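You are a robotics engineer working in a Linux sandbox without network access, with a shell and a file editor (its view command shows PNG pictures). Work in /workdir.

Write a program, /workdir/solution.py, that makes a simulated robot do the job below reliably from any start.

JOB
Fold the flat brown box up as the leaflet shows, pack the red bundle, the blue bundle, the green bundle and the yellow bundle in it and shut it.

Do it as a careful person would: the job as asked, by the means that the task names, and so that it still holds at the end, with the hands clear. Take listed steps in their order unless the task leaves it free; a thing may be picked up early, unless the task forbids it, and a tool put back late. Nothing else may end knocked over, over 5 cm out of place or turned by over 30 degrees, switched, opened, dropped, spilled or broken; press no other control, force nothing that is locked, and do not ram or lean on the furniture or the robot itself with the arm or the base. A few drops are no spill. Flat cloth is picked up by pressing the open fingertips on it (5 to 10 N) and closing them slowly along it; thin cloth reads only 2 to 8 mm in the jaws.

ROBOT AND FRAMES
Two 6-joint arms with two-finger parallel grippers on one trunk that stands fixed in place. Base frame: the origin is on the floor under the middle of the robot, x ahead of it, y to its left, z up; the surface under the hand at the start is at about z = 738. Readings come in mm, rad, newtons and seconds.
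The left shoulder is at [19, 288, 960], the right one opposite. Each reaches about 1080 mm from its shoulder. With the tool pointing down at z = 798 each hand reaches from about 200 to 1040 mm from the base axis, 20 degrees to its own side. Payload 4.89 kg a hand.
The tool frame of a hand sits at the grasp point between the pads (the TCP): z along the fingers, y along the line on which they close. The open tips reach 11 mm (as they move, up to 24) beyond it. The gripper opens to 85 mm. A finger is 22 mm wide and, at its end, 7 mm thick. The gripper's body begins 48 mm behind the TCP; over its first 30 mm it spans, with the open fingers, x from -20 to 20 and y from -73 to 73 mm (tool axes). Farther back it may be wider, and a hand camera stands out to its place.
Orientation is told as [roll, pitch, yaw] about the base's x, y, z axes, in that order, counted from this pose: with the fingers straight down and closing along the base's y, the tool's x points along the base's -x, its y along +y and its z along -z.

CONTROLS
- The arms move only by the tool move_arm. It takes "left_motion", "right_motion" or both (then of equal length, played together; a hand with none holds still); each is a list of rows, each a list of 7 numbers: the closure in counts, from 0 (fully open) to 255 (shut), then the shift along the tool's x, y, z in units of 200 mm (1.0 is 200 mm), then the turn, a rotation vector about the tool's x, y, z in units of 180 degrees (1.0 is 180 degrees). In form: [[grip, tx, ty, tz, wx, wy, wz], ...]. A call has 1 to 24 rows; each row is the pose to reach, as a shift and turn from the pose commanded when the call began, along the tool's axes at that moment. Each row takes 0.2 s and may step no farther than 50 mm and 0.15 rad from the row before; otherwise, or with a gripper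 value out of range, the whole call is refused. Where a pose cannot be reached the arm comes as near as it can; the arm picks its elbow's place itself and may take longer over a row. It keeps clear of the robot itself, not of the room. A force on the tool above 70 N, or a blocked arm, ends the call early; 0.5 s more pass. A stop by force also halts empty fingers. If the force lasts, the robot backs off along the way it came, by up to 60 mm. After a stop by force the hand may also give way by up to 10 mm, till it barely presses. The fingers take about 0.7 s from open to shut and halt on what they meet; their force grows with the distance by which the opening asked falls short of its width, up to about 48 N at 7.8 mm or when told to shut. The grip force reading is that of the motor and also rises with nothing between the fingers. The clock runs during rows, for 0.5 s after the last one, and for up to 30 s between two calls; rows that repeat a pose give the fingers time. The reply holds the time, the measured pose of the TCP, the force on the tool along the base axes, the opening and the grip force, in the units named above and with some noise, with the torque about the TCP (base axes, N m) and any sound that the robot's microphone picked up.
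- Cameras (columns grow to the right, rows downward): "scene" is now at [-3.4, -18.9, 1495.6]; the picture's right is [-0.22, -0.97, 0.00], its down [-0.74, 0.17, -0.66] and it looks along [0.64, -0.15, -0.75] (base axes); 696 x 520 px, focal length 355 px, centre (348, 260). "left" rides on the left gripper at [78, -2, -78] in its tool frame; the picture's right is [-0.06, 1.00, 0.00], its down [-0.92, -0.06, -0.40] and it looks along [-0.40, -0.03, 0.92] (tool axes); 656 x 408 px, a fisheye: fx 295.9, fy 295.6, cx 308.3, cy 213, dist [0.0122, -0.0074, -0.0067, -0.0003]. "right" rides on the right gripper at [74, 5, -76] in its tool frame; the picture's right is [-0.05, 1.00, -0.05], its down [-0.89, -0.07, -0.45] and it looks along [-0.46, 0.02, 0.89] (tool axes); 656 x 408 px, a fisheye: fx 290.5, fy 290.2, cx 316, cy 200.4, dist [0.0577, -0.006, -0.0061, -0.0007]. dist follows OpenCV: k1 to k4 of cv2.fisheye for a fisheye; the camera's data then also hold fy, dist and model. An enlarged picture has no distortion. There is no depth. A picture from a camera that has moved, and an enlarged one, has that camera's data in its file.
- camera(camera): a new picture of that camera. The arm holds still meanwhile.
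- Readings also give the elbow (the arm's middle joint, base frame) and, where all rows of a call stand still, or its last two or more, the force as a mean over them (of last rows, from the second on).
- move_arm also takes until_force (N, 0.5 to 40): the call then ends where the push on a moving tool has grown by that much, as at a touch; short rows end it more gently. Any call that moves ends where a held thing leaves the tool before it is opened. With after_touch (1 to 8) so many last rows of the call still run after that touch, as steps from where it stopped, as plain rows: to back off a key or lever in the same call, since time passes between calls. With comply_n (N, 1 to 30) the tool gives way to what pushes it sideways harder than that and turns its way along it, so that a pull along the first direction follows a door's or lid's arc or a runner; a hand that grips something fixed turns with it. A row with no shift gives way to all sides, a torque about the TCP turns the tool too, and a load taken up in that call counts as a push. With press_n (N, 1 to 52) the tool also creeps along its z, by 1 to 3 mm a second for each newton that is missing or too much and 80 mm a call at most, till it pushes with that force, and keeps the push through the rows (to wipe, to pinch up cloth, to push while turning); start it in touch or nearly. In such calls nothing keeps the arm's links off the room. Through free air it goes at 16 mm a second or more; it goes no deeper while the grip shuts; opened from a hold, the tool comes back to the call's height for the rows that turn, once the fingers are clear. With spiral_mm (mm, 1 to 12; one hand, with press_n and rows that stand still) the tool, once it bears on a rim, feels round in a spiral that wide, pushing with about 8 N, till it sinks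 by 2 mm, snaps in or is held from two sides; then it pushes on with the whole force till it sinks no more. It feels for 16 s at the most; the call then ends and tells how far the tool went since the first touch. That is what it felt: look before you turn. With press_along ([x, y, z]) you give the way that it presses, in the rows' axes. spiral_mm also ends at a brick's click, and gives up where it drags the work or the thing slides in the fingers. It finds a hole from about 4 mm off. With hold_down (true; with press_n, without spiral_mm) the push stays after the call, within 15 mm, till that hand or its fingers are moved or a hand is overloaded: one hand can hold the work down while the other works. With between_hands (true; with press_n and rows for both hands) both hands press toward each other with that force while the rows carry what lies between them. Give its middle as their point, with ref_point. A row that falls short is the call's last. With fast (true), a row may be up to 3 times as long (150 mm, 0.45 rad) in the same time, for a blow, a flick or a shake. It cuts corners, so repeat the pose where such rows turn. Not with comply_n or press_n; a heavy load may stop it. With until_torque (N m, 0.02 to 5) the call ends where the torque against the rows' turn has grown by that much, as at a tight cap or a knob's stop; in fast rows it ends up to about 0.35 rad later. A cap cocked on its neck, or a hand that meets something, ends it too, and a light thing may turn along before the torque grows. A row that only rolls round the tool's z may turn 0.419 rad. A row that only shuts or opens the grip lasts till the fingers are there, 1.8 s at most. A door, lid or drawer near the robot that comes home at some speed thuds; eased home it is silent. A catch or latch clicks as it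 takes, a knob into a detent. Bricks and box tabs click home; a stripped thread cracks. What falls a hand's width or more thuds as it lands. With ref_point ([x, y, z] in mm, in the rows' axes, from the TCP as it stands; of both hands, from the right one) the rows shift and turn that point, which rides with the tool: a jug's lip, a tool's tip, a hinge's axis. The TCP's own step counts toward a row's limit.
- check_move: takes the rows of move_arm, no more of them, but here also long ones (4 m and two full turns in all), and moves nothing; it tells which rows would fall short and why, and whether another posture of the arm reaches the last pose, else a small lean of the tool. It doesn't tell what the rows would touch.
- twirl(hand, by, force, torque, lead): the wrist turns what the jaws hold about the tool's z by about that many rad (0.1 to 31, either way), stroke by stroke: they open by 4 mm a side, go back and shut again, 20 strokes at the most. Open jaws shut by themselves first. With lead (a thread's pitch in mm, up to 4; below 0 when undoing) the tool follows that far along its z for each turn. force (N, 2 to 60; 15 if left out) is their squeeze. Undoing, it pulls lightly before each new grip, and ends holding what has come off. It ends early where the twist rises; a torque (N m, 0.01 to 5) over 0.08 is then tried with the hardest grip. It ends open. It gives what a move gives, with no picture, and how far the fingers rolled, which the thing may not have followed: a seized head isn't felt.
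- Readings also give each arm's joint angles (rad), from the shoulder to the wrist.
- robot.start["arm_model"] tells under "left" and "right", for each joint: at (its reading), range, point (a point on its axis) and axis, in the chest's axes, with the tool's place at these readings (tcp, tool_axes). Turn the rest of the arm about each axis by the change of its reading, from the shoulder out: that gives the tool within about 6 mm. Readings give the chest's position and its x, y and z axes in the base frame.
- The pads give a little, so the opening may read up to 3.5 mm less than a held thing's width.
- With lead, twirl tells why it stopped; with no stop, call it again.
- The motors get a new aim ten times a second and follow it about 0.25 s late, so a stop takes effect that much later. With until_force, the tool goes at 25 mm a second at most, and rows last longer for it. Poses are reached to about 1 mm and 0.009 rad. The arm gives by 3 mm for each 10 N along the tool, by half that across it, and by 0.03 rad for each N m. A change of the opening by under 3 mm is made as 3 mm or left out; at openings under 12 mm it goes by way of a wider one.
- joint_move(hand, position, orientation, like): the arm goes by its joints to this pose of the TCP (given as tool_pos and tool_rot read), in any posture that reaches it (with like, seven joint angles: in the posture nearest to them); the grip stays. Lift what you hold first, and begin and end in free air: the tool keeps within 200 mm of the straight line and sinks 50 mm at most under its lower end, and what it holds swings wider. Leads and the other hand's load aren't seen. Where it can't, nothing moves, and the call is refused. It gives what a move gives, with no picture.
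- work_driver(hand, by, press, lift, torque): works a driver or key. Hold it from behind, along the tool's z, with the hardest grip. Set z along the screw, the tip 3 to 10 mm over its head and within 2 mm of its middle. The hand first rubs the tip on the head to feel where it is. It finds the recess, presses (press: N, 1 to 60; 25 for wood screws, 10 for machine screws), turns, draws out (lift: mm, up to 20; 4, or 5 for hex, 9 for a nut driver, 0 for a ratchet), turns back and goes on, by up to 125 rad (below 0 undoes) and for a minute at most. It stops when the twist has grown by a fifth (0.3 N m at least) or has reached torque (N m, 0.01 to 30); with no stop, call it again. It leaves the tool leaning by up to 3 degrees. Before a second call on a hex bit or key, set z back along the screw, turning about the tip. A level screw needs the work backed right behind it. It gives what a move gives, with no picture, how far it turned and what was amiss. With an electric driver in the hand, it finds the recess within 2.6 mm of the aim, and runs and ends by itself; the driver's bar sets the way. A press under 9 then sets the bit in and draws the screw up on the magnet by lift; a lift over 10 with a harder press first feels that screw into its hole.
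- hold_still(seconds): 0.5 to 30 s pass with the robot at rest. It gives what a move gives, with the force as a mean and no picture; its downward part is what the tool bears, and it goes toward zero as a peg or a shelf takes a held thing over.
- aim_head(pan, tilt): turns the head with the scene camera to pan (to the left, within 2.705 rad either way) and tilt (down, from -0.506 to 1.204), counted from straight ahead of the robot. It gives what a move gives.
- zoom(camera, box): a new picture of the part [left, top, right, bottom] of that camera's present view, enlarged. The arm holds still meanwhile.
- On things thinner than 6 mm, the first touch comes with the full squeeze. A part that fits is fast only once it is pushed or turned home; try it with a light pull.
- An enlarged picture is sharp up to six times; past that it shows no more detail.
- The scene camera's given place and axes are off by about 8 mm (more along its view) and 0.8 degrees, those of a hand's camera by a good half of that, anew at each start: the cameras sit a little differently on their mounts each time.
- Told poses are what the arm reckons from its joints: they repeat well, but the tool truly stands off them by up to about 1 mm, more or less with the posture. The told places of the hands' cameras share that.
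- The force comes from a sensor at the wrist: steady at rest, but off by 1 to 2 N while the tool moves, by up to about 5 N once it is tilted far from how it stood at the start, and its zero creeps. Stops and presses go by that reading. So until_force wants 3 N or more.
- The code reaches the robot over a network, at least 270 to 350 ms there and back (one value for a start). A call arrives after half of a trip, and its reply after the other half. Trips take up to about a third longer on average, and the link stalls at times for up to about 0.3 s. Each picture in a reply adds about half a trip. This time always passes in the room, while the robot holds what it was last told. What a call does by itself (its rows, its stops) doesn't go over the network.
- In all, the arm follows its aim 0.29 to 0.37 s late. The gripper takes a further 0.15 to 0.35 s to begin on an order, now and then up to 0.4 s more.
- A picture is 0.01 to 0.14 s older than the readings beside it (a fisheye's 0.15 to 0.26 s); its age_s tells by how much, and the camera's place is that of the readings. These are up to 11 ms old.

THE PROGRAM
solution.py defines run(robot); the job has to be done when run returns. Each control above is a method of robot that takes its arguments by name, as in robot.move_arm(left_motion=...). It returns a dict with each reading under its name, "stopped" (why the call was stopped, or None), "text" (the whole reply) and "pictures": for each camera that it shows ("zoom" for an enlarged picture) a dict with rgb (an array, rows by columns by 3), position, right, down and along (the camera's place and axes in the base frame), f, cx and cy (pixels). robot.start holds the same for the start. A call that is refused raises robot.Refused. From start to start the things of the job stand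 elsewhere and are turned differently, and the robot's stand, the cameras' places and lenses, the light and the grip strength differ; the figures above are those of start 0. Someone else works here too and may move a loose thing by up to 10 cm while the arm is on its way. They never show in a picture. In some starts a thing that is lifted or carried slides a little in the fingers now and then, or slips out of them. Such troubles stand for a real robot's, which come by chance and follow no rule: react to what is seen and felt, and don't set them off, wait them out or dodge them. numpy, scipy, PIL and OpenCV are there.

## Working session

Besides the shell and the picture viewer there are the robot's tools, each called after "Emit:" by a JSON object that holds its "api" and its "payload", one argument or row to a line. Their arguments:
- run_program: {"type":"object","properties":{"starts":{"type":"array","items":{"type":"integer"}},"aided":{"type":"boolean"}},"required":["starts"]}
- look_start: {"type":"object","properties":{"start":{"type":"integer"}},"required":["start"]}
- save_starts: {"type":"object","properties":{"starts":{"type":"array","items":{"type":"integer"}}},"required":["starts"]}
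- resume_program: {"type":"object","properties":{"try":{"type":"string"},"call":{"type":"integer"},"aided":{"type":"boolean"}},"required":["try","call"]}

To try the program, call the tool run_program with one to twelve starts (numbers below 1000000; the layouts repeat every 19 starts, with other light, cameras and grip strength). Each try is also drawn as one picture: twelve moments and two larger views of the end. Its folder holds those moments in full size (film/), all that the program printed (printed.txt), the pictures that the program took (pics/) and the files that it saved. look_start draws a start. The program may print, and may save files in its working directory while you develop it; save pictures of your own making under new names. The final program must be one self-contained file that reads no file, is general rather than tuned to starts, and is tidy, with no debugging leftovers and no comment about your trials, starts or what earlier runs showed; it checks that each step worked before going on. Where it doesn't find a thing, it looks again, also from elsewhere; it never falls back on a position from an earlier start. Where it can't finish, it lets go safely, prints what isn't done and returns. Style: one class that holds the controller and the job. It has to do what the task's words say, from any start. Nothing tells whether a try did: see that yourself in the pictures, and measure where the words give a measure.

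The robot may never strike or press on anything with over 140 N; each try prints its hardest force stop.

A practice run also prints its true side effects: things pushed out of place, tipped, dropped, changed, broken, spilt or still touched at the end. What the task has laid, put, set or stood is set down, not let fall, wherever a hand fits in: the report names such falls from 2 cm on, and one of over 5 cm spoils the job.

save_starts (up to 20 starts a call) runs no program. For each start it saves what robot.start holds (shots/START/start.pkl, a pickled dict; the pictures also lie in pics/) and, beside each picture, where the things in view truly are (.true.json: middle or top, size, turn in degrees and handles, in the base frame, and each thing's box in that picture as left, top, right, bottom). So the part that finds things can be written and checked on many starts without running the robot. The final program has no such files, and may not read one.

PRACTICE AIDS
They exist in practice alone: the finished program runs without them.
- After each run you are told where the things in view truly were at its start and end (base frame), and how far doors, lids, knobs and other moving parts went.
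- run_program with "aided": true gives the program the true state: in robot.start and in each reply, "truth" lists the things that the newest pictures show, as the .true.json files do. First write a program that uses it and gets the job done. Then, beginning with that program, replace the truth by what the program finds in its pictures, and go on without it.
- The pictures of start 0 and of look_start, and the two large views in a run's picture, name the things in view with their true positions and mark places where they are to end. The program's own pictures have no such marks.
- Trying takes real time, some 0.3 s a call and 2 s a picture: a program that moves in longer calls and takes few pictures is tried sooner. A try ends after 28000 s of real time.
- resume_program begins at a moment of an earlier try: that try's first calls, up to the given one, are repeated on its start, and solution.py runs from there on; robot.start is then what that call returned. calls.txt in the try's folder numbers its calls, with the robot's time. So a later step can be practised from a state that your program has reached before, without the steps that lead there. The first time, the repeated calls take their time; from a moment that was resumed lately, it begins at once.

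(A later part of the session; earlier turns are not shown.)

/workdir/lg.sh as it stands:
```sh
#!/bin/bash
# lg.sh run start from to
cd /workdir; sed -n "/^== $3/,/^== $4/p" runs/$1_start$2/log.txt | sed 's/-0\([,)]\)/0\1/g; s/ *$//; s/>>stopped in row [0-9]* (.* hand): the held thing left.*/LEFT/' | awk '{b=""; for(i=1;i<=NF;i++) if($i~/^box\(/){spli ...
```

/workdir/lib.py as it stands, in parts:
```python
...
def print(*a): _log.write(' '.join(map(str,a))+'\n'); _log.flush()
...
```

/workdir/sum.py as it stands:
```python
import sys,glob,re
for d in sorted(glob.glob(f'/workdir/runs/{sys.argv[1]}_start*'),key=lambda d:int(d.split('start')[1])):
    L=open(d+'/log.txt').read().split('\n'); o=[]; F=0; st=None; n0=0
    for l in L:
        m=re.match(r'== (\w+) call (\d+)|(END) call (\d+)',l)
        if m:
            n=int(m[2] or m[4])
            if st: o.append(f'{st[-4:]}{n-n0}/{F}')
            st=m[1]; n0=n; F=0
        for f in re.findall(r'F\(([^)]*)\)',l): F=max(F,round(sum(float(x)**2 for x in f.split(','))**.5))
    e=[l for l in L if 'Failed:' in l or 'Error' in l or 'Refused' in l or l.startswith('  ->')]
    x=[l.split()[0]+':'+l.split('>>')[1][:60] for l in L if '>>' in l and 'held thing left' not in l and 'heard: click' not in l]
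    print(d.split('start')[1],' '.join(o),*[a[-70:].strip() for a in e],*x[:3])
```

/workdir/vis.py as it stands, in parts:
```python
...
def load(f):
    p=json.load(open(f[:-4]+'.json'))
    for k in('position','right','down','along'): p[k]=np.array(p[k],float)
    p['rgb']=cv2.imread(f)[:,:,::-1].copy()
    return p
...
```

Emit:
{"api": "run_program", "payload": {
  "starts": [47,48,49,50,51,52,53,54],
  "aided": true
}}

```text
start 47: the program ran to its end; ended at 730 s after 282 calls; force stops 0; side effects: none; picture: runs/059_start47/film.png
truly, at the start (base frame, mm): flat brown box middle [584.0, 182.0, 750.0], turned 10.0 degrees; red bundle middle [619.0, -87.0, 761.0], turned 84.0 degrees; flat brown box inside top [584.0, 183.0, 751.0], turned 10.0 degrees; blue bundle middle [808.0, -213.0, 761.0], turned 20.0 degrees; green bundle middle [677.0, -206.0, 761.0], turned -11.0 degrees; yellow bundle middle [587.0, -245.0, 761.0], turned 69.0 degrees; flat brown box back wall middle [566.0, 283.0, 750.0], turned to -0.0 degrees (shut 90.0, open 0.0); flat brown box right side middle [701.0, 203.0, 750.0], turned to 0.0 degrees (shut 90.0, open 0.0); leaflet middle [838.0, 175.0, 881.0], turned -77.0 degrees; flat brown box right back ear middle [682.0, 304.0, 750.0], turned to 0.0 degrees (shut 90.0, open 0.0); flat brown box front wall middle [603.0, 80.0, 750.0], turned to -0.0 degrees (shut 90.0, open 0.0); flat brown box left side middle [468.0, 160.0, 750.0], turned to 0.0 degrees (shut 90.0, open 0.0); flat brown box wall top middle [607.0, 56.0, 750.0], turned to -0.0 degrees (shut 90.0, open 0.0); flat brown box right front ear middle [719.0, 99.0, 750.0], turned to -0.0 degrees (shut 90.0, open 0.0); flat brown box left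 back ear middle [450.0, 261.0, 750.0], turned to 0.0 degrees (shut 90.0, open 0.0); flat brown box inner wall middle [612.0, 32.0, 750.0], turned to 0.0 degrees (shut 90.0, open 0.0)
truly, at the end (base frame, mm): flat brown box middle [510.0, 161.0, 750.0], turned 8.0 degrees; red bundle middle [576.0, 167.0, 764.0], turned 7.0 degrees; flat brown box inside top [510.0, 163.0, 751.0], turned 8.0 degrees; blue bundle middle [542.0, 167.0, 764.0], turned 8.0 degrees; green bundle middle [499.0, 162.0, 764.0], turned 7.0 degrees; yellow bundle middle [452.0, 155.0, 764.0], turned 8.0 degrees; flat brown box back wall middle [500.0, 243.0, 772.0], turned to 87.9 degrees (shut 90.0, open 0.0); flat brown box right back ear middle [572.0, 248.0, 772.0], turned to 89.4 degrees (shut 90.0, open 0.0); flat brown box left back ear middle [428.0, 229.0, 772.0], turned to 89.4 degrees (shut 90.0, open 0.0); flat brown box lid middle [510.0, 167.0, 790.0], turned to 94.5 degrees (shut 90.0, open 0.0); flat brown box right lid wing middle [599.0, 177.0, 773.0], turned to 96.6 degrees (shut 90.0, open 0.0); flat brown box left lid wing middle [420.0, 153.0, 773.0], turned to 93.5 degrees (shut 90.0, open 0.0); flat brown box right side middle [606.0, 174.0, 772.0], turned to 89.5 degrees (shut 90.0, open 0.0); flat brown box left side middle [415.0, 148.0, 772.0], turned to 89.5 degrees (shut 90.0, open 0.0); flat brown box lid flap middle [520.0, 91.0, 769.0], turned to 85.2 degrees (shut 90.0, open 0.0); flat brown box wall top middle [521.0, 83.0, 793.0], turned to 85.2 degrees (shut 90.0, open 0.0)
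truly, parts that move: flat brown box back wall turns from 90 (shut) to 0 (open) degrees: -0 at the start, -0 to 90.6 on the way, 87.9 at the end; flat brown box right side turns from 90 (shut) to 0 (open) degrees: 0 at the start, 0 to 146.4 on the way, 89.5 at the end; flat brown box right back ear turns from 90 (shut) to 0 (open) degrees: 0 at the start, -27.9 to 154.7 on the way, 89.4 at the end; flat brown box front wall turns from 90 (shut) to 0 (open) degrees: -0 at the start, -0 to 90.8 on the way, 89.3 at the end; flat brown box left side turns from 90 (shut) to 0 (open) degrees: 0 at the start, -0.2 to 151.6 on the way, 89.5 at the end; flat brown box wall top turns from 90 (shut) to 0 (open) degrees: -0 at the start, -0 to 98.2 on the way, 85.2 at the end; flat brown box right front ear turns from 90 (shut) to 0 (open) degrees: -0 at the start, -27.9 to 153.2 on the way, 89.5 at the end; flat brown box left back ear turns from 90 (shut) to 0 (open) degrees: 0 at the start, -48.8 to 153.6 on the way, 89.4 at the end

start 48: the program ran to its end; ended at 712 s after 277 calls; force stops 0; side effects: none; picture: runs/059_start48/film.png
truly, at the start (base frame, mm): flat brown box middle [593.0, -93.0, 751.0], turned 9.0 degrees; red bundle middle [713.0, -368.0, 762.0], turned -67.0 degrees; flat brown box inside top [593.0, -91.0, 753.0], turned 9.0 degrees; blue bundle middle [419.0, -400.0, 762.0], turned -2.0 degrees; green bundle middle [430.0, -269.0, 762.0], turned -172.0 degrees; yellow bundle middle [514.0, -344.0, 762.0], turned -156.0 degrees; flat brown box back wall middle [577.0, 9.0, 751.0], turned to -0.0 degrees (shut 90.0, open 0.0); flat brown box left back ear middle [461.0, -10.0, 751.0], turned to 0.0 degrees (shut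 90.0, open 0.0); flat brown box left side middle [476.0, -111.0, 751.0], turned to 0.0 degrees (shut 90.0, open 0.0); flat brown box lid middle [562.0, 106.0, 751.0], turned to 0.0 degrees (shut 90.0, open 0.0); flat brown box right back ear middle [693.0, 27.0, 751.0], turned to 0.0 degrees (shut 90.0, open 0.0); flat brown box right side middle [710.0, -75.0, 751.0], turned to 0.0 degrees (shut 90.0, open 0.0); flat brown box front wall middle [609.0, -195.0, 751.0], turned to -0.0 degrees (shut 90.0, open 0.0); flat brown box left lid wing middle [454.0, 92.0, 751.0], turned to 0.0 degrees (shut 90.0, open 0.0); flat brown box wall top middle [613.0, -220.0, 751.0], turned to -0.0 degrees (shut 90.0, open 0.0); flat brown box left front ear middle [493.0, -215.0, 751.0], turned to -0.0 degrees (shut 90.0, open 0.0)
truly, at the end (base frame, mm): flat brown box middle [498.0, 33.0, 751.0], turned -10.0 degrees; red bundle middle [562.0, 22.0, 765.0], turned 169.0 degrees; flat brown box inside top [499.0, 35.0, 753.0], turned -10.0 degrees; blue bundle middle [529.0, 29.0, 765.0], turned -10.0 degrees; green bundle middle [486.0, 37.0, 765.0], turned 169.0 degrees; yellow bundle middle [441.0, 46.0, 765.0], turned 169.0 degrees; flat brown box back wall middle [513.0, 114.0, 773.0], turned to 87.3 degrees (shut 90.0, open 0.0); flat brown box right back ear middle [584.0, 97.0, 773.0], turned to 89.3 degrees (shut 90.0, open 0.0); flat brown box left back ear middle [441.0, 123.0, 773.0], turned to 89.3 degrees (shut 90.0, open 0.0); flat brown box lid middle [500.0, 40.0, 791.0], turned to 95.2 degrees (shut 90.0, open 0.0); flat brown box right lid wing middle [588.0, 21.0, 775.0], turned to 96.6 degrees (shut 90.0, open 0.0); flat brown box left lid wing middle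 [410.0, 54.0, 775.0], turned to 93.6 degrees (shut 90.0, open 0.0); flat brown box right side middle [593.0, 15.0, 773.0], turned to 89.6 degrees (shut 90.0, open 0.0); flat brown box left side middle [403.0, 51.0, 773.0], turned to 89.6 degrees (shut 90.0, open 0.0); flat brown box lid flap middle [485.0, -36.0, 771.0], turned to 84.3 degrees (shut 90.0, open 0.0); flat brown box wall top middle [484.0, -44.0, 795.0], turned to 90.5 degrees (shut 90.0, open 0.0)
truly, parts that move: flat brown box back wall turns from 90 (shut) to 0 (open) degrees: -0 at the start, -0 to 90.6 on the way, 87.3 at the end; flat brown box left back ear turns from 90 (shut) to 0 (open) degrees: 0 at the start, -53.3 to 153.4 on the way, 89.3 at the end; flat brown box left side turns from 90 (shut) to 0 (open) degrees: 0 at the start, -0.8 to 152.9 on the way, 89.6 at the end; flat brown box lid turns from 90 (shut) to 0 (open) degrees: 0 at the start, -0.7 to 95.2 on the way, 95.2 at the end; flat brown box right back ear turns from 90 (shut) to 0 (open) degrees: 0 at the start, -27.9 to 154.2 on the way, 89.3 at the end; flat brown box right side turns from 90 (shut) to 0 (open) degrees: 0 at the start, 0 to 146.3 on the way, 89.6 at the end; flat brown box front wall turns from 90 (shut) to 0 (open) degrees: -0 at the start, -0 to 90.5 on the way, 89.3 at the end; flat brown box left lid wing turns from 90 (shut) to 0 (open) degrees: 0 at the start, 0 to 163.2 on the way, 93.6 at the end

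start 49: the program ran to its end; ended at 48 s after 22 calls; force stops 0; side effects: none; picture: runs/059_start49/film.png
truly, at the start (base frame, mm): flat brown box middle [609.0, -252.0, 748.0], turned -18.0 degrees; red bundle middle [701.0, -728.0, 759.0], turned -3.0 degrees; flat brown box inside top [609.0, -250.0, 749.0], turned -18.0 degrees; blue bundle middle [574.0, -540.0, 759.0], turned -161.0 degrees; green bundle middle [522.0, -603.0, 759.0], turned 64.0 degrees; yellow bundle middle [495.0, -679.0, 759.0], turned -146.0 degrees; flat brown box left lid wing middle [570.0, -24.0, 748.0], turned to 0.0 degrees (shut 90.0, open 0.0); flat brown box left back ear middle [529.0, -117.0, 748.0], turned to 0.0 degrees (shut 90.0, open 0.0); flat brown box lid middle [672.0, -60.0, 748.0], turned to 0.0 degrees (shut 90.0, open 0.0); flat brown box back wall middle [641.0, -153.0, 748.0], turned to -0.0 degrees (shut 90.0, open 0.0); flat brown box lid flap middle [701.0, 29.0, 748.0], turned to 0.0 degrees (shut 90.0, open 0.0); flat brown box left side middle [497.0, -215.0, 748.0], turned to 0.0 degrees (shut 90.0, open 0.0); flat brown box right lid wing middle [776.0, -91.0, 748.0], turned to 0.0 degrees (shut 90.0, open 0.0); flat brown box right back ear middle [753.0, -191.0, 748.0], turned to 0.0 degrees (shut 90.0, open 0.0); flat brown box inner wall middle [561.0, -396.0, 748.0], turned to 0.0 degrees (shut 90.0, open 0.0); flat brown box wall top middle [569.0, -373.0, 748.0], turned to -0.0 degrees (shut 90.0, open 0.0)
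truly, at the end (base frame, mm): flat brown box middle [609.0, -252.0, 748.0], turned -18.0 degrees; red bundle middle [701.0, -728.0, 759.0], turned -3.0 degrees; flat brown box inside top [609.0, -250.0, 749.0], turned -18.0 degrees; blue bundle middle [574.0, -540.0, 759.0], turned -161.0 degrees; green bundle middle [522.0, -603.0, 759.0], turned 64.0 degrees; yellow bundle middle [495.0, -679.0, 759.0], turned -146.0 degrees; flat brown box left front ear middle [464.0, -315.0, 748.0], turned to -0.0 degrees (shut 90.0, open 0.0); flat brown box right back ear middle [753.0, -191.0, 748.0], turned to 0.0 degrees (shut 90.0, open 0.0); flat brown box right lid wing middle [776.0, -91.0, 748.0], turned to 0.0 degrees (shut 90.0, open 0.0); flat brown box wall top middle [569.0, -373.0, 748.0], turned to 0.0 degrees (shut 90.0, open 0.0); flat brown box inner wall middle [561.0, -396.0, 748.0], turned to 0.0 degrees (shut 90.0, open 0.0); flat brown box front wall middle [577.0, -350.0, 748.0], turned to -0.0 degrees (shut 90.0, open 0.0); flat brown box back wall middle [641.0, -153.0, 748.0], turned to -0.0 degrees (shut 90.0, open 0.0); flat brown box lid middle [672.0, -60.0, 748.0], turned to -0.0 degrees (shut 90.0, open 0.0); flat brown box left side middle [497.0, -215.0, 748.0], turned to 0.0 degrees (shut 90.0, open 0.0); flat brown box right side middle [721.0, -288.0, 748.0], turned to 0.0 degrees (shut 90.0, open 0.0)
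truly, parts that move: flat brown box left lid wing turns from 90 (shut) to 0 (open) degrees: 0 at the start, 0 to 0 on the way, 0 at the end; flat brown box left back ear turns from 90 (shut) to 0 (open) degrees: 0 at the start, 0 to 0 on the way, 0 at the end; flat brown box lid turns from 90 (shut) to 0 (open) degrees: 0 at the start, 0 to 0 on the way, -0 at the end; flat brown box back wall turns from 90 (shut) to 0 (open) degrees: -0 at the start, -0 to -0 on the way, -0 at the end; flat brown box lid flap turns from 90 (shut) to 0 (open) degrees: 0 at the start, 0 to 0 on the way, 0 at the end; flat brown box left side turns from 90 (shut) to 0 (open) degrees: 0 at the start, 0 to 0 on the way, 0 at the end; flat brown box right lid wing turns from 90 (shut) to 0 (open) degrees: 0 at the start, 0 to 0 on the way, 0 at the end; flat brown box right back ear turns from 90 (shut) to 0 (open) degrees: 0 at the start, 0 to 0 on the way, 0 at the end

start 50: the program ran to its end; ended at 697 s after 275 calls; force stops 0; side effects: none; picture: runs/059_start50/film.png
truly, at the start (base frame, mm): flat brown box middle [671.0, -123.0, 744.0], turned 23.0 degrees; red bundle middle [799.0, -511.0, 754.0], turned 32.0 degrees; flat brown box inside top [671.0, -121.0, 745.0], turned 23.0 degrees; blue bundle middle [654.0, -370.0, 754.0], turned 166.0 degrees; green bundle middle [678.0, -549.0, 754.0], turned 160.0 degrees; yellow bundle middle [556.0, -487.0, 754.0], turned -30.0 degrees; flat brown box back wall middle [631.0, -28.0, 744.0], turned to -0.0 degrees (shut 90.0, open 0.0); flat brown box left back ear middle [523.0, -75.0, 744.0], turned to 0.0 degrees (shut 90.0, open 0.0); flat brown box left side middle [563.0, -169.0, 744.0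], turned to 0.0 degrees (shut 90.0, open 0.0); flat brown box lid middle [593.0, 62.0, 744.0], turned to -0.0 degrees (shut 90.0, open 0.0); flat brown box left lid wing middle [492.0, 23.0, 744.0], turned to 0.0 degrees (shut 90.0, open 0.0); flat brown box right back ear middle [740.0, 18.0, 744.0], turned to 0.0 degrees (shut 90.0, open 0.0); flat brown box right side middle [780.0, -76.0, 744.0], turned to 0.0 degrees (shut 90.0, open 0.0); flat brown box front wall middle [712.0, -218.0, 744.0], turned to -0.0 degrees (shut 90.0, open 0.0); flat brown box right lid wing middle [691.0, 108.0, 744.0], turned to 0.0 degrees (shut 90.0, open 0.0); flat brown box left front ear middle [604.0, -266.0, 744.0], turned to -0.0 degrees (shut 90.0, open 0.0)
truly, at the end (base frame, mm): flat brown box middle [591.0, -50.0, 744.0], turned -9.0 degrees; red bundle middle [655.0, -62.0, 757.0], turned -9.0 degrees; flat brown box inside top [591.0, -49.0, 745.0], turned -9.0 degrees; blue bundle middle [623.0, -55.0, 757.0], turned 171.0 degrees; green bundle middle [580.0, -46.0, 757.0], turned 171.0 degrees; yellow bundle middle [534.0, -38.0, 757.0], turned 171.0 degrees; flat brown box back wall middle [604.0, 30.0, 765.0], turned to 90.0 degrees (shut 90.0, open 0.0); flat brown box right back ear middle [675.0, 16.0, 765.0], turned to 89.5 degrees (shut 90.0, open 0.0); flat brown box left back ear middle [532.0, 39.0, 765.0], turned to 89.5 degrees (shut 90.0, open 0.0); flat brown box lid middle [592.0, -45.0, 783.0], turned to 92.5 degrees (shut 90.0, open 0.0); flat brown box right lid wing middle [680.0, -62.0, 767.0], turned to 97.8 degrees (shut 90.0, open 0.0); flat brown box left lid wing middle [502.0, -33.0, 767.0], turned to 93.7 degrees (shut 90.0, open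 0.0); flat brown box right side middle [687.0, -66.0, 765.0], turned to 89.3 degrees (shut 90.0, open 0.0); flat brown box left side middle [495.0, -35.0, 765.0], turned to 89.3 degrees (shut 90.0, open 0.0); flat brown box lid flap middle [580.0, -121.0, 763.0], turned to 87.7 degrees (shut 90.0, open 0.0); flat brown box wall top middle [578.0, -128.0, 787.0], turned to 86.1 degrees (shut 90.0, open 0.0)
truly, parts that move: flat brown box back wall turns from 90 (shut) to 0 (open) degrees: -0 at the start, -0 to 90.6 on the way, 90 at the end; flat brown box left back ear turns from 90 (shut) to 0 (open) degrees: 0 at the start, -46.7 to 153 on the way, 89.5 at the end; flat brown box left side turns from 90 (shut) to 0 (open) degrees: 0 at the start, -0.6 to 151.1 on the way, 89.3 at the end; flat brown box lid turns from 90 (shut) to 0 (open) degrees: -0 at the start, -0.6 to 92.5 on the way, 92.5 at the end; flat brown box left lid wing turns from 90 (shut) to 0 (open) degrees: 0 at the start, 0 to 163.9 on the way, 93.7 at the end; flat brown box right back ear turns from 90 (shut) to 0 (open) degrees: 0 at the start, -23.8 to 153.7 on the way, 89.5 at the end; flat brown box right side turns from 90 (shut) to 0 (open) degrees: 0 at the start, 0 to 144.5 on the way, 89.3 at the end; flat brown box front wall turns from 90 (shut) to 0 (open) degrees: -0 at the start, -0 to 90.7 on the way, 89.3 at the end

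start 51: the program ran to its end; ended at 231 s after 92 calls; force stops 1, the hardest at 70 N; side effects: flat box is still touched; flat box right front ear is still touched; picture: runs/059_start51/film.png
truly, at the start (base frame, mm): flat brown box middle [611.0, 20.0, 740.0], turned -13.0 degrees; red bundle middle [754.0, -376.0, 751.0], turned -93.0 degrees; flat brown box inside top [611.0, 22.0, 741.0], turned -13.0 degrees; blue bundle middle [598.0, -324.0, 751.0], turned -25.0 degrees; green bundle middle [722.0, -270.0, 751.0], turned -86.0 degrees; yellow bundle middle [532.0, -413.0, 751.0], turned 7.0 degrees; flat brown box back wall middle [635.0, 120.0, 740.0], turned to -0.0 degrees (shut 90.0, open 0.0); flat brown box left side middle [496.0, 47.0, 740.0], turned to 0.0 degrees (shut 90.0, open 0.0); flat brown box left back ear middle [520.0, 147.0, 740.0], turned to 0.0 degrees (shut 90.0, open 0.0); flat brown box front wall middle [587.0, -81.0, 740.0], turned to -0.0 degrees (shut 90.0, open 0.0); flat brown box right side middle [726.0, -7.0, 740.0], turned to 0.0 degrees (shut 90.0, open 0.0); flat brown box right back ear middle [749.0, 93.0, 740.0], turned to 0.0 degrees (shut 90.0, open 0.0); flat brown box lid middle [658.0, 216.0, 740.0], turned to 0.0 degrees (shut 90.0, open 0.0); flat brown box wall top middle [582.0, -105.0, 740.0], turned to -0.0 degrees (shut 90.0, open 0.0); flat brown box left front ear middle [472.0, -55.0, 740.0], turned to -0.0 degrees (shut 90.0, open 0.0); flat brown box left lid wing middle [553.0, 243.0, 740.0], turned to 0.0 degrees (shut 90.0, open 0.0)
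truly, at the end (base frame, mm): flat brown box middle [539.0, 37.0, 740.0], turned 7.0 degrees; red bundle middle [754.0, -376.0, 751.0], turned -93.0 degrees; flat brown box inside top [539.0, 39.0, 741.0], turned 7.0 degrees; blue bundle middle [598.0, -324.0, 751.0], turned -25.0 degrees; green bundle middle [722.0, -270.0, 751.0], turned -86.0 degrees; yellow bundle middle [532.0, -413.0, 751.0], turned 7.0 degrees; flat brown box right front ear middle [617.0, -29.0, 761.0], turned to 95.7 degrees (shut 90.0, open 0.0); flat brown box back wall middle [526.0, 140.0, 740.0], turned to 0.0 degrees (shut 90.0, open 0.0); flat brown box right back ear middle [600.0, 127.0, 761.0], turned to 81.8 degrees (shut 90.0, open 0.0); flat brown box left back ear middle [456.0, 110.0, 761.0], turned to 80.4 degrees (shut 90.0, open 0.0); flat brown box front wall middle [552.0, -65.0, 740.0], turned to 0.0 degrees (shut 90.0, open 0.0); flat brown box right side middle [634.0, 50.0, 762.0], turned to 91.5 degrees (shut 90.0, open 0.0); flat brown box wall top middle [555.0, -90.0, 740.0], turned to -0.0 degrees (shut 90.0, open 0.0); flat brown box left side middle [443.0, 25.0, 762.0], turned to 89.8 degrees (shut 90.0, open 0.0); flat brown box inner wall middle [558.0, -114.0, 740.0], turned to -0.0 degrees (shut 90.0, open 0.0); flat brown box left front ear middle [480.0, -52.0, 761.0], turned to 83.7 degrees (shut 90.0, open 0.0)
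truly, parts that move: flat brown box back wall turns from 90 (shut) to 0 (open) degrees: -0 at the start, -0 to 0.1 on the way, 0 at the end; flat brown box left side turns from 90 (shut) to 0 (open) degrees: 0 at the start, -0.3 to 151.9 on the way, 89.8 at the end; flat brown box left back ear turns from 90 (shut) to 0 (open) degrees: 0 at the start, -49.9 to 152.9 on the way, 80.4 at the end; flat brown box front wall turns from 90 (shut) to 0 (open) degrees: -0 at the start, -0 to -0 on the way, 0 at the end; flat brown box right side turns from 90 (shut) to 0 (open) degrees: 0 at the start, 0 to 145.3 on the way, 91.5 at the end; flat brown box right back ear turns from 90 (shut) to 0 (open) degrees: 0 at the start, -25.9 to 154.6 on the way, 81.8 at the end; flat brown box lid turns from 90 (shut) to 0 (open) degrees: 0 at the start, 0 to 0 on the way, -0 at the end; flat brown box wall top turns from 90 (shut) to 0 (open) degrees: -0 at the start, -0 to -0 on the way, -0 at the end

start 52: the program ran to its end; ended at 718 s after 276 calls; force stops 0; side effects: none; picture: runs/059_start52/film.png
truly, at the start (base frame, mm): flat brown box middle [554.0, 92.0, 733.0], turned 18.0 degrees; red bundle middle [566.0, -378.0, 744.0], turned -30.0 degrees; flat brown box inside top [553.0, 93.0, 734.0], turned 18.0 degrees; blue bundle middle [508.0, -165.0, 744.0], turned 94.0 degrees; green bundle middle [696.0, -401.0, 744.0], turned 43.0 degrees; yellow bundle middle [473.0, -354.0, 744.0], turned 136.0 degrees; flat brown box back wall middle [522.0, 190.0, 733.0], turned to -0.0 degrees (shut 90.0, open 0.0); flat brown box right side middle [666.0, 129.0, 733.0], turned to 0.0 degrees (shut 90.0, open 0.0); flat brown box right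 back ear middle [634.0, 226.0, 733.0], turned to 0.0 degrees (shut 90.0, open 0.0); flat brown box front wall middle [586.0, -6.0, 733.0], turned to -0.0 degrees (shut 90.0, open 0.0); flat brown box right front ear middle [699.0, 29.0, 733.0], turned to -0.0 degrees (shut 90.0, open 0.0); flat brown box lid middle [491.0, 283.0, 733.0], turned to -0.0 degrees (shut 90.0, open 0.0); flat brown box left side middle [442.0, 55.0, 733.0], turned to 0.0 degrees (shut 90.0, open 0.0); flat brown box right lid wing middle [593.0, 320.0, 733.0], turned to 0.0 degrees (shut 90.0, open 0.0); flat brown box left back ear middle [410.0, 153.0, 733.0], turned to 0.0 degrees (shut 90.0, open 0.0); flat brown box wall top middle [594.0, -30.0, 733.0], turned to -0.0 degrees (shut 90.0, open 0.0)
truly, at the end (base frame, mm): flat brown box middle [494.0, 99.0, 733.0], turned -5.0 degrees; red bundle middle [559.0, 100.0, 747.0], turned 176.0 degrees; flat brown box inside top [494.0, 100.0, 734.0], turned -5.0 degrees; blue bundle middle [526.0, 98.0, 747.0], turned -5.0 degrees; green bundle middle [481.0, 101.0, 747.0], turned -5.0 degrees; yellow bundle middle [436.0, 107.0, 747.0], turned -5.0 degrees; flat brown box back wall middle [501.0, 181.0, 755.0], turned to 88.3 degrees (shut 90.0, open 0.0); flat brown box right back ear middle [572.0, 171.0, 755.0], turned to 89.4 degrees (shut 90.0, open 0.0); flat brown box left back ear middle [428.0, 183.0, 755.0], turned to 89.4 degrees (shut 90.0, open 0.0); flat brown box lid middle [494.0, 105.0, 773.0], turned to 94.1 degrees (shut 90.0, open 0.0); flat brown box right lid wing middle [584.0, 95.0, 756.0], turned to 95.5 degrees (shut 90.0, open 0.0); flat brown box left lid wing middle [403.0, 111.0, 756.0], turned to 93.5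 degrees (shut 90.0, open 0.0); flat brown box right side middle [590.0, 90.0, 755.0], turned to 89.5 degrees (shut 90.0, open 0.0); flat brown box left side middle [397.0, 107.0, 755.0], turned to 89.5 degrees (shut 90.0, open 0.0); flat brown box lid flap middle [488.0, 28.0, 752.0], turned to 85.6 degrees (shut 90.0, open 0.0); flat brown box wall top middle [487.0, 20.0, 776.0], turned to 87.6 degrees (shut 90.0, open 0.0)
truly, parts that move: flat brown box back wall turns from 90 (shut) to 0 (open) degrees: -0 at the start, -0 to 90.6 on the way, 88.3 at the end; flat brown box right side turns from 90 (shut) to 0 (open) degrees: 0 at the start, 0 to 145.5 on the way, 89.5 at the end; flat brown box right back ear turns from 90 (shut) to 0 (open) degrees: 0 at the start, -26.3 to 154.6 on the way, 89.4 at the end; flat brown box front wall turns from 90 (shut) to 0 (open) degrees: -0 at the start, -0 to 90.8 on the way, 89.3 at the end; flat brown box right front ear turns from 90 (shut) to 0 (open) degrees: -0 at the start, -26.3 to 153.1 on the way, 89.5 at the end; flat brown box lid turns from 90 (shut) to 0 (open) degrees: -0 at the start, -0.7 to 94.1 on the way, 94.1 at the end; flat brown box left side turns from 90 (shut) to 0 (open) degrees: 0 at the start, -0.2 to 148 on the way, 89.5 at the end; flat brown box right lid wing turns from 90 (shut) to 0 (open) degrees: 0 at the start, 0 to 160.9 on the way, 95.5 at the end

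start 53: the program ran to its end; ended at 420 s after 163 calls; force stops 1, the hardest at 84 N; side effects: flat box front is still touched; flat box inner is still touched; flat box flap is still touched; flat box does not stay where it was left; picture: runs/059_start53/film.png
truly, at the start (base frame, mm): flat brown box middle [629.0, -35.0, 736.0], turned 43.0 degrees; red bundle middle [545.0, -290.0, 748.0], turned -108.0 degrees; flat brown box inside top [627.0, -34.0, 738.0], turned 43.0 degrees; blue bundle middle [693.0, -315.0, 748.0], turned -60.0 degrees; green bundle middle [771.0, -444.0, 748.0], turned 146.0 degrees; yellow bundle middle [614.0, -430.0, 748.0], turned -121.0 degrees; flat brown box back wall middle [558.0, 40.0, 736.0], turned to -0.0 degrees (shut 90.0, open 0.0); flat brown box left back ear middle [472.0, -41.0, 736.0], turned to 0.0 degrees (shut 90.0, open 0.0); flat brown box lid middle [491.0, 112.0, 736.0], turned to -0.0 degrees (shut 90.0, open 0.0); flat brown box right back ear middle [644.0, 120.0, 736.0], turned to 0.0 degrees (shut 90.0, open 0.0); flat brown box left side middle [542.0, -116.0, 736.0], turned to 0.0 degrees (shut 90.0, open 0.0); flat brown box left lid wing middle [410.0, 39.0, 736.0], turned to 0.0 degrees (shut 90.0, open 0.0); flat brown box right side middle [715.0, 46.0, 736.0], turned to 0.0 degrees (shut 90.0, open 0.0); flat brown box right lid wing middle [568.0, 188.0, 736.0], turned to 0.0 degrees (shut 90.0, open 0.0); flat brown box front wall middle [699.0, -110.0, 736.0], turned to -0.0 degrees (shut 90.0, open 0.0); flat brown box lid flap middle [427.0, 180.0, 736.0], turned to 0.0 degrees (shut 90.0, open 0.0)
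truly, at the end (base frame, mm): flat brown box middle [560.0, -34.0, 765.0], turned -3.0 degrees; red bundle middle [545.0, -290.0, 748.0], turned -108.0 degrees; flat brown box inside top [560.0, -33.0, 767.0], turned -3.0 degrees; blue bundle middle [693.0, -315.0, 748.0], turned -60.0 degrees; green bundle middle [771.0, -444.0, 748.0], turned 146.0 degrees; yellow bundle middle [614.0, -430.0, 748.0], turned -121.0 degrees; flat brown box left front ear middle [486.0, -110.0, 758.0], turned to 90.0 degrees (shut 90.0, open 0.0); flat brown box lid flap middle [567.0, 87.0, 971.0], turned to 10.7 degrees (shut 90.0, open 0.0); flat brown box wall top middle [555.0, -121.0, 778.0], turned to 90.4 degrees (shut 90.0, open 0.0); flat brown box inner wall middle [556.0, -111.0, 759.0], turned to 90.4 degrees (shut 90.0, open 0.0); flat brown box front wall middle [555.0, -117.0, 756.0], turned to 90.6 degrees (shut 90.0, open 0.0); flat brown box left side middle [463.0, -36.0, 785.0], turned to 89.5 degrees (shut 90.0, open 0.0); flat brown box right front ear middle [625.0, -119.0, 757.0], turned to 90.0 degrees (shut 90.0, open 0.0); flat brown box lid middle [567.0, 87.0, 878.0], turned to 78.8 degrees (shut 90.0, open 0.0); flat brown box right lid wing middle [675.0, 81.0, 880.0], turned to 0.1 degrees (shut 90.0, open 0.0); flat brown box right side middle [656.0, -47.0, 785.0], turned to 89.8 degrees (shut 90.0, open 0.0)
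truly, parts that move: flat brown box back wall turns from 90 (shut) to 0 (open) degrees: -0 at the start, -0 to 0.5 on the way, 0 at the end; flat brown box left back ear turns from 90 (shut) to 0 (open) degrees: 0 at the start, -44.6 to 16.5 on the way, 8.9 at the end; flat brown box lid turns from 90 (shut) to 0 (open) degrees: -0 at the start, -0.6 to 78.8 on the way, 78.8 at the end; flat brown box right back ear turns from 90 (shut) to 0 (open) degrees: 0 at the start, -27.9 to 152.7 on the way, 80.7 at the end; flat brown box left side turns from 90 (shut) to 0 (open) degrees: 0 at the start, 0 to 150.5 on the way, 89.5 at the end; flat brown box left lid wing turns from 90 (shut) to 0 (open) degrees: 0 at the start, 0 to 0.1 on the way, 0.1 at the end; flat brown box right side turns from 90 (shut) to 0 (open) degrees: 0 at the start, 0 to 146.4 on the way, 89.8 at the end; flat brown box right lid wing turns from 90 (shut) to 0 (open) degrees: 0 at the start, 0 to 0.1 on the way, 0.1 at the end

start 54: the program ran to its end; ended at 637 s after 250 calls; force stops 0; side effects: none; picture: runs/059_start54/film.png
truly, at the start (base frame, mm): flat brown box middle [581.0, 6.0, 750.0], turned 11.0 degrees; red bundle middle [664.0, -305.0, 762.0], turned 133.0 degrees; flat brown box inside top [581.0, 8.0, 752.0], turned 11.0 degrees; blue bundle middle [697.0, -191.0, 763.0], turned 176.0 degrees; green bundle middle [429.0, -200.0, 762.0], turned 10.0 degrees; yellow bundle middle [532.0, -356.0, 762.0], turned -21.0 degrees; flat brown box back wall middle [562.0, 108.0, 750.0], turned to -0.0 degrees (shut 90.0, open 0.0); flat brown box left back ear middle [446.0, 86.0, 750.0], turned to 0.0 degrees (shut 90.0, open 0.0); flat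 brown box lid middle [544.0, 204.0, 750.0], turned to -0.0 degrees (shut 90.0, open 0.0); flat brown box left side middle [465.0, -15.0, 750.0], turned to -0.0 degrees (shut 90.0, open 0.0); flat brown box right back ear middle [678.0, 129.0, 750.0], turned to 0.0 degrees (shut 90.0, open 0.0); flat brown box right side middle [697.0, 28.0, 750.0], turned to 0.0 degrees (shut 90.0, open 0.0); flat brown box left lid wing middle [437.0, 187.0, 750.0], turned to 0.0 degrees (shut 90.0, open 0.0); flat brown box right lid wing middle [650.0, 227.0, 750.0], turned to 0.0 degrees (shut 90.0, open 0.0); flat brown box front wall middle [600.0, -95.0, 750.0], turned to -0.0 degrees (shut 90.0, open 0.0); flat brown box wall top middle [605.0, -119.0, 750.0], turned to -0.0 degrees (shut 90.0, open 0.0)
truly, at the end (base frame, mm): flat brown box middle [470.0, 87.0, 750.0], turned 1.0 degrees; red bundle middle [535.0, 102.0, 765.0], turned 0.0 degrees; flat brown box inside top [470.0, 88.0, 752.0], turned 1.0 degrees; blue bundle middle [692.0, -191.0, 762.0], turned -179.0 degrees; green bundle middle [429.0, -200.0, 762.0], turned 10.0 degrees; yellow bundle middle [532.0, -356.0, 762.0], turned -21.0 degrees; flat brown box lid flap middle [468.0, 306.0, 903.0], turned to 59.0 degrees (shut 90.0, open 0.0); flat brown box lid middle [469.0, 255.0, 833.0], turned to 2.8 degrees (shut 90.0, open 0.0); flat brown box wall top middle [471.0, 8.0, 794.0], turned to 86.5 degrees (shut 90.0, open 0.0); flat brown box left lid wing middle [378.0, 245.0, 847.0], turned to 93.7 degrees (shut 90.0, open 0.0); flat brown box right lid wing middle [559.0, 247.0, 846.0], turned to 98.0 degrees (shut 90.0, open 0.0); flat brown box right front ear middle [541.0, 9.0, 772.0], turned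 to 89.5 degrees (shut 90.0, open 0.0); flat brown box front wall middle [471.0, 5.0, 772.0], turned to 89.3 degrees (shut 90.0, open 0.0); flat brown box inner wall middle [471.0, 12.0, 773.0], turned to 92.5 degrees (shut 90.0, open 0.0); flat brown box left front ear middle [402.0, 8.0, 772.0], turned to 89.5 degrees (shut 90.0, open 0.0); flat brown box right side middle [567.0, 88.0, 772.0], turned to 88.9 degrees (shut 90.0, open 0.0)
truly, parts that move: flat brown box back wall turns from 90 (shut) to 0 (open) degrees: -0 at the start, -0 to 90 on the way, 41.7 at the end; flat brown box left back ear turns from 90 (shut) to 0 (open) degrees: 0 at the start, -40.2 to 154 on the way, 85.1 at the end; flat brown box lid turns from 90 (shut) to 0 (open) degrees: -0 at the start, -0.7 to 32.9 on the way, 2.8 at the end; flat brown box left side turns from 90 (shut) to 0 (open) degrees: -0 at the start, -0.7 to 149.4 on the way, 89.3 at the end; flat brown box right back ear turns from 90 (shut) to 0 (open) degrees: 0 at the start, -27.9 to 154.1 on the way, 84.7 at the end; flat brown box right side turns from 90 (shut) to 0 (open) degrees: 0 at the start, 0 to 146.5 on the way, 88.9 at the end; flat brown box left lid wing turns from 90 (shut) to 0 (open) degrees: 0 at the start, 0 to 164.1 on the way, 93.7 at the end; flat brown box right lid wing turns from 90 (shut) to 0 (open) degrees: 0 at the start, 0 to 164.9 on the way, 98 at the end
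```

```bash
cd /workdir && python3 sum.py 059
```

```text
47 eady27/8 ides35/51 ears32/50 ront36/20 back10/5 ings38/51 _lid14/26 pack75/2 shut15/19
48 eady28/9 ides36/52 ears32/52 ront39/25 back10/4 ings37/52 _lid14/24 pack66/2 shut15/23
49 eady22/2 <run_path>.BoxPacker.Failed: the left hand cannot get to its place 22:left hand out of reach, approached as far as the arm can: ro
50 eady28/7 ides35/52 ears32/52 ront37/21 back10/3 ings38/52 _lid14/24 pack66/2 shut15/20
51 eady27/8 ides35/53 ears30/50 s are from after the stop); the commanded pose is now the measured one 92:stopped in row 4 (left hand): the force on the tool passed i
52 eady27/10 ides36/52 ears32/53 ront35/23 back11/5 ings39/50 _lid15/24 pack66/3 shut15/21
53 eady55/14 ides34/52 ears32/53 ront35/22 back7/14 s are from after the stop); the commanded pose is now the measured one 163:stopped in row 21 (left hand): the force on the tool passed 
54 eady27/7 ides37/51 ears32/51 ront36/21 back11/6 ings38/51 _lid15/25 pack54/2 <run_path>.BoxPacker.Failed: the blue bundle is not in the box
```

```bash
cd /workdir; ./lg.sh 059 49 lay_ready x 260 | sed -n '2,5p;19,22p'; echo; ./lg.sh 059 51 fold_ears x 130 | sed -n '16,32p'; echo; ./lg.sh 059 53 fold_ears x 130 | sed -n '1,8p';  ./lg.sh 059 53 fold_sides fold_ears 130 | tail -4; ./lg.sh 059 53 lay_ready fold_sides 130 | sed -n '17,26p'
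```

```text
1 l(-110,330,401)F(1,0,0)w85 r(-110,-290,401)F(0,0,0)w85 box(9.0,-251.6,8.0)-18.2
search 0.99 box(-11.8,0.8,8.0)-0.2
fit ['s'] [350] box(-10.3,-3.9,8.0)+1.2
bundles r(5,14)-3 b(0,0)+2 g(2,-4)-2 y(4,0)-0
22 l(125,149,113)F(0,0,0)w0 r(-103,-137,109)F(1,0,0)w0  >>left hand out of reach, approached as far as the arm can: row 12 (row 12: joint 3 at its end (1 is at the shoulder); short by 12.0 mm and 0.07 rad)
EXC n stage
r = getattr(s, name)(*a)
File "solution.py", line 470, in lay_ready

77 l(0,25,110)F(1,-1,1)w39 
78 l(0,25,15)F(1,-1,1)w39 
79 l(0,25,10)F(1,-1,2)w39  touch
80 l(1,25,9)F(-5,-1,50)w40 
fit ['l', 'r'] [39, 98] box(0.1,-0.4,-0.8)-0.2
83 r(-150,-130,20)F(0,0,1)w0 
84 r(-94,-89,22)F(0,-1,1)w42 nfe=94 ns=92 
85 r(-87,-49,22)F(-1,0,0)w24 nfe=153 ns=87 
86 r(-80,-110,80)F(-1,0,0)w42 nfe=84 ns=82 
87 r(-88,-50,70)F(-1,0,0)w42 ns=90 
88 r(-79,-111,80)F(-1,0,0)w42 
89 r(150,-131,19)F(-1,0,0)w0 
90 r(94,-89,22)F(1,-5,1)w42 ffe=94 fs=92 
91 r(95,-61,22)F(15,-37,0)w23 box(6.3,16.5,-0.8)+8.0
92 r(95,-63,23)F(0,0,1)w42 box(4.3,15.3,-0.8)+7.4 >>stopped in row 4 (left hand): the force on the tool passed its limit at 70 N (
EXC ], 12)
~~~~~~~^^^^^^^^^^^^^^^^^^^^^^^^^^^^^^^^^^^^^^^^^^^^^^^^^^^^^^^^^^^^^^^^^^^^^^^^^^^^^

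== fold_ears call 89 t 222.7
90 l(-50,215,125)F(0,0,0)w0 
fit ['l'] [103] box(-0.1,-0.3,0.8)-0.1
92 l(-150,130,20)F(1,1,1)w0 
93 l(-93,88,24)F(0,2,4)w44 nbe=16 
94 l(-88,48,22)F(0,1,1)w24 nbe=9 
95 l(-81,109,80)F(1,1,1)w42 
96 l(151,129,20)F(0,1,1)w0 
87 l(-39,35,23)F(-12,3,15)w58 ns=145 nbe=-21 nfe=-21 
88 l(-37,35,20)F(-6,2,10)w57 ns=150 nbe=-45 nfe=-45 
89 l(-88,36,35)F(0,2,1)w57 ns=89 nbe=-21 nfe=-21 
== fold_ears call 89 t 222.7
search 0.47 box(10.4,5.8,0.8)-0.8
fit ['l', 'l', 'l', 'r', 'r', 'r'] [156, 223, 238, 268, 241, 159] box(0.0,-0.4,0.8)-0.1
22 l(131,140,14)F(0,0,1)w0 r(-111,-147,13)F(0,0,0)w0 
23 l(123,135,0)F(3,2,6)w0 r(-106,-142,1)F(-3,-2,5)w0 
24 l(123,135,3)F(-1,2,14)w0 r(-45,-163,1)F(4,-3,6)w0 box(42.1,4.0,0.8)+14.4
25 l(123,135,3)F(-1,1,13)w0 r(-103,-142,0)F(4,-3,7)w0 box(32.8,10.1,0.8)+10.1
26 l(126,138,100)F(0,0,0)w0 r(-109,-145,100)F(0,0,0)w0 
27 l(0,215,125)F(-1,1,1)w0 
fit ['l'] [24] box(34.1,7.9,0.8)+9.4
29 l(-60,359,404)F(1,0,1)w85 r(-62,-261,403)F(0,0,0)w85 
```

```bash
cd /workdir && ./lg.sh 059 54 pack x 130 | sed -n '19,40p'; ./lg.sh 059 47 pack x 130 | grep -E 'bundles'
```

```text
fit ['r'] [100] box(-1.4,0.6,0.1)+0.1
bundles r(4,2)+3
215 r(222,-291,110)F(1,0,0)w44 
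bundles b(2,0)+2 g(1,-4)-1
217 r(218,-276,60)F(1,0,1)w44 
bundles g(1,-3)-1
219 r(59,-221,230)F(1,0,0)w85 
bundles r(-1,2)+3 b(0,7)+2 g(1,0)-0 y(1,5)-0
221 r(212,-280,120)F(1,0,0)w44 
bundles b(3,0)+2 g(1,-4)+1 y(13,0)-2
223 r(217,-276,60)F(1,1,0)w44 
bundles g(1,-3)-1
225 r(60,-219,230)F(1,0,0)w85 
bundles r(0,2)-1 b(0,7)+2 g(1,0)-0 y(1,5)-0
227 r(212,-279,120)F(0,0,0)w44 
bundles b(2,0)+2 g(1,-3)-1 y(10,1)-2
229 r(219,-276,60)F(0,0,0)w44 
bundles g(1,-4)-1
231 r(59,-220,230)F(1,0,0)w85 
bundles r(1,2)+3 b(0,8)+2 g(1,0)-0 y(0,5)-1
233 r(210,-278,120)F(1,1,0)w44 
bundles b(2,0)+2 g(1,-3)-1
bundles r(4,0)+1 g(1,7)-2 y(3,-8)+1
bundles r(6,0)-1 g(1,9)+0 y(4,-11)+3
bundles r(-2,1)+4
bundles b(2,1)-1 g(2,-2)+0 y(-2,-12)-4
bundles b(2,1)+0 g(2,-2)+0 y(-4,-15)-3
bundles b(2,-1)+2 g(1,-2)+0 y(-2,-10)-0
bundles b(2,0)+0 y(14,-14)+77
bundles r(0,0)-1 b(0,0)+4
bundles g(2,0)+0 y(-1,-11)+5
bundles g(2,0)+0 y(3,18)+32
bundles r(0,1)+4 b(0,0)+3 g(0,0)+4
bundles y(2,0)+1
bundles y(2,-1)+1
bundles r(-1,1)+4 b(-1,0)+3 g(0,0)+4 y(0,0)+3
```

```bash
cd /workdir && cat off.py; ls runs/059_start51/pics | tail -8; ls runs/059_start49; grep -n -A12 '^ *2[12]' runs/059_start49/calls.txt | cut -c1-200 | tail -4; cat > tmp/x.py <<'X'
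import pickle,numpy as np
s=pickle.load(open('shots/11/start.pkl','rb'))
m=s['arm_model']['left']
for k,v in m.items(): print(k,v)
X
python3 tmp/x.py
```

```text
import sys,glob,pickle,time
exec(''.join(open(f).read() for f in sorted(glob.glob('/workdir/src/*.py'))))
np.set_printoptions(precision=1,suppress=True,linewidth=200)
def restore(e):
    s=BoxPacker.__new__(BoxPacker); s.__dict__.update(pickle.loads(e['state'])); return s
def shots(run): return pickle.load(open(f'/workdir/runs/{run}/shots.pkl','rb'))
def prep(e): return BoxPacker.prepare(e['shot'],e['camera'])
def draw(s,sh,parts,k=0.7,tag=''):
    im=cv2.resize(np.asarray(sh['rgb'])[:,:,::-1],None,fx=k,fy=k,interpolation=cv2.INTER_AREA)
    if parts:
        P,px,ac=s.find_edges(sh,parts,7); e=s.project(sh,s.world(P)); r=np.sum((px-e)*ac,1)
        for a,b in zip(px,r): cv2.circle(im,tuple(((a+.5)*k).astype(int)),1,(0,0,255) if abs(b)>3 else (255,0,0),-1)
    cv2.putText(im,str(tag),(5,18),0,.6,(0,0,255),2)
    return im
def sheet(I,cols=4,out='/workdir/tmp/m.png'):
    h=max(i.shape[0] for i in I);w=max(i.shape[1] for i in I)
    I=[cv2.copyMakeBorder(i,0,h-i.shape[0],0,w-i.shape[1],0) for i in I]; I+=[I[0]*0]*(-len(I)%cols)
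    cv2.imwrite(out,np.vstack([np.hstack(I[k:k+cols]) for k in range(0,len(I),cols)]))
076_left.json
076_left.png
085_left.json
085_left.png
106_left.json
106_left.png
107_right.json
107_right.png
calls.txt
film
film.png
log.txt
pics
printed.txt
shots.pkl
solution.py
state_0.pkl
state_22.pkl
21:21 44.0 s camera
22:22 47.9 s move_arm
at [0.65206, 0.35186, 0.0, 1.5413, 1.89333, 1.5708, 0.65118]
range [[-2.96706, 2.96706], [-1.65806, 1.95477], [0.0, 0.0], [0.03491, 2.86234], [-1.15192, 4.76475], [-2.96706, 2.96706], [-3.05433, 3.05433]]
point [[60.0, 420.0, 0.0], [-23.7, 310.3, 0.0], [-23.7, 310.3, 0.0], [172.2, 325.6, 399.0], [467.7, 100.0, 274.8], [390.6, -1.0, 274.8], [470.1, -61.7, 174.8]]
axis [[0.0, 0.0, -1.0], [0.6068, 0.7949, 0.0], [0.0, 0.0, 0.0], [0.6068, 0.7949, 0.0], [-0.6068, -0.7949, 0.0], [0.7949, -0.6068, 0.0001], [-0.0001, 0.0001, 1.0]]
slides [False, False, False, False, False, False, False]
tcp [470.1, -61.7, 32.8]
tool_axes [[-1.0, 0.0009, -0.0001], [0.0009, 1.0, -0.0001], [0.0001, -0.0001, -1.0]]
```

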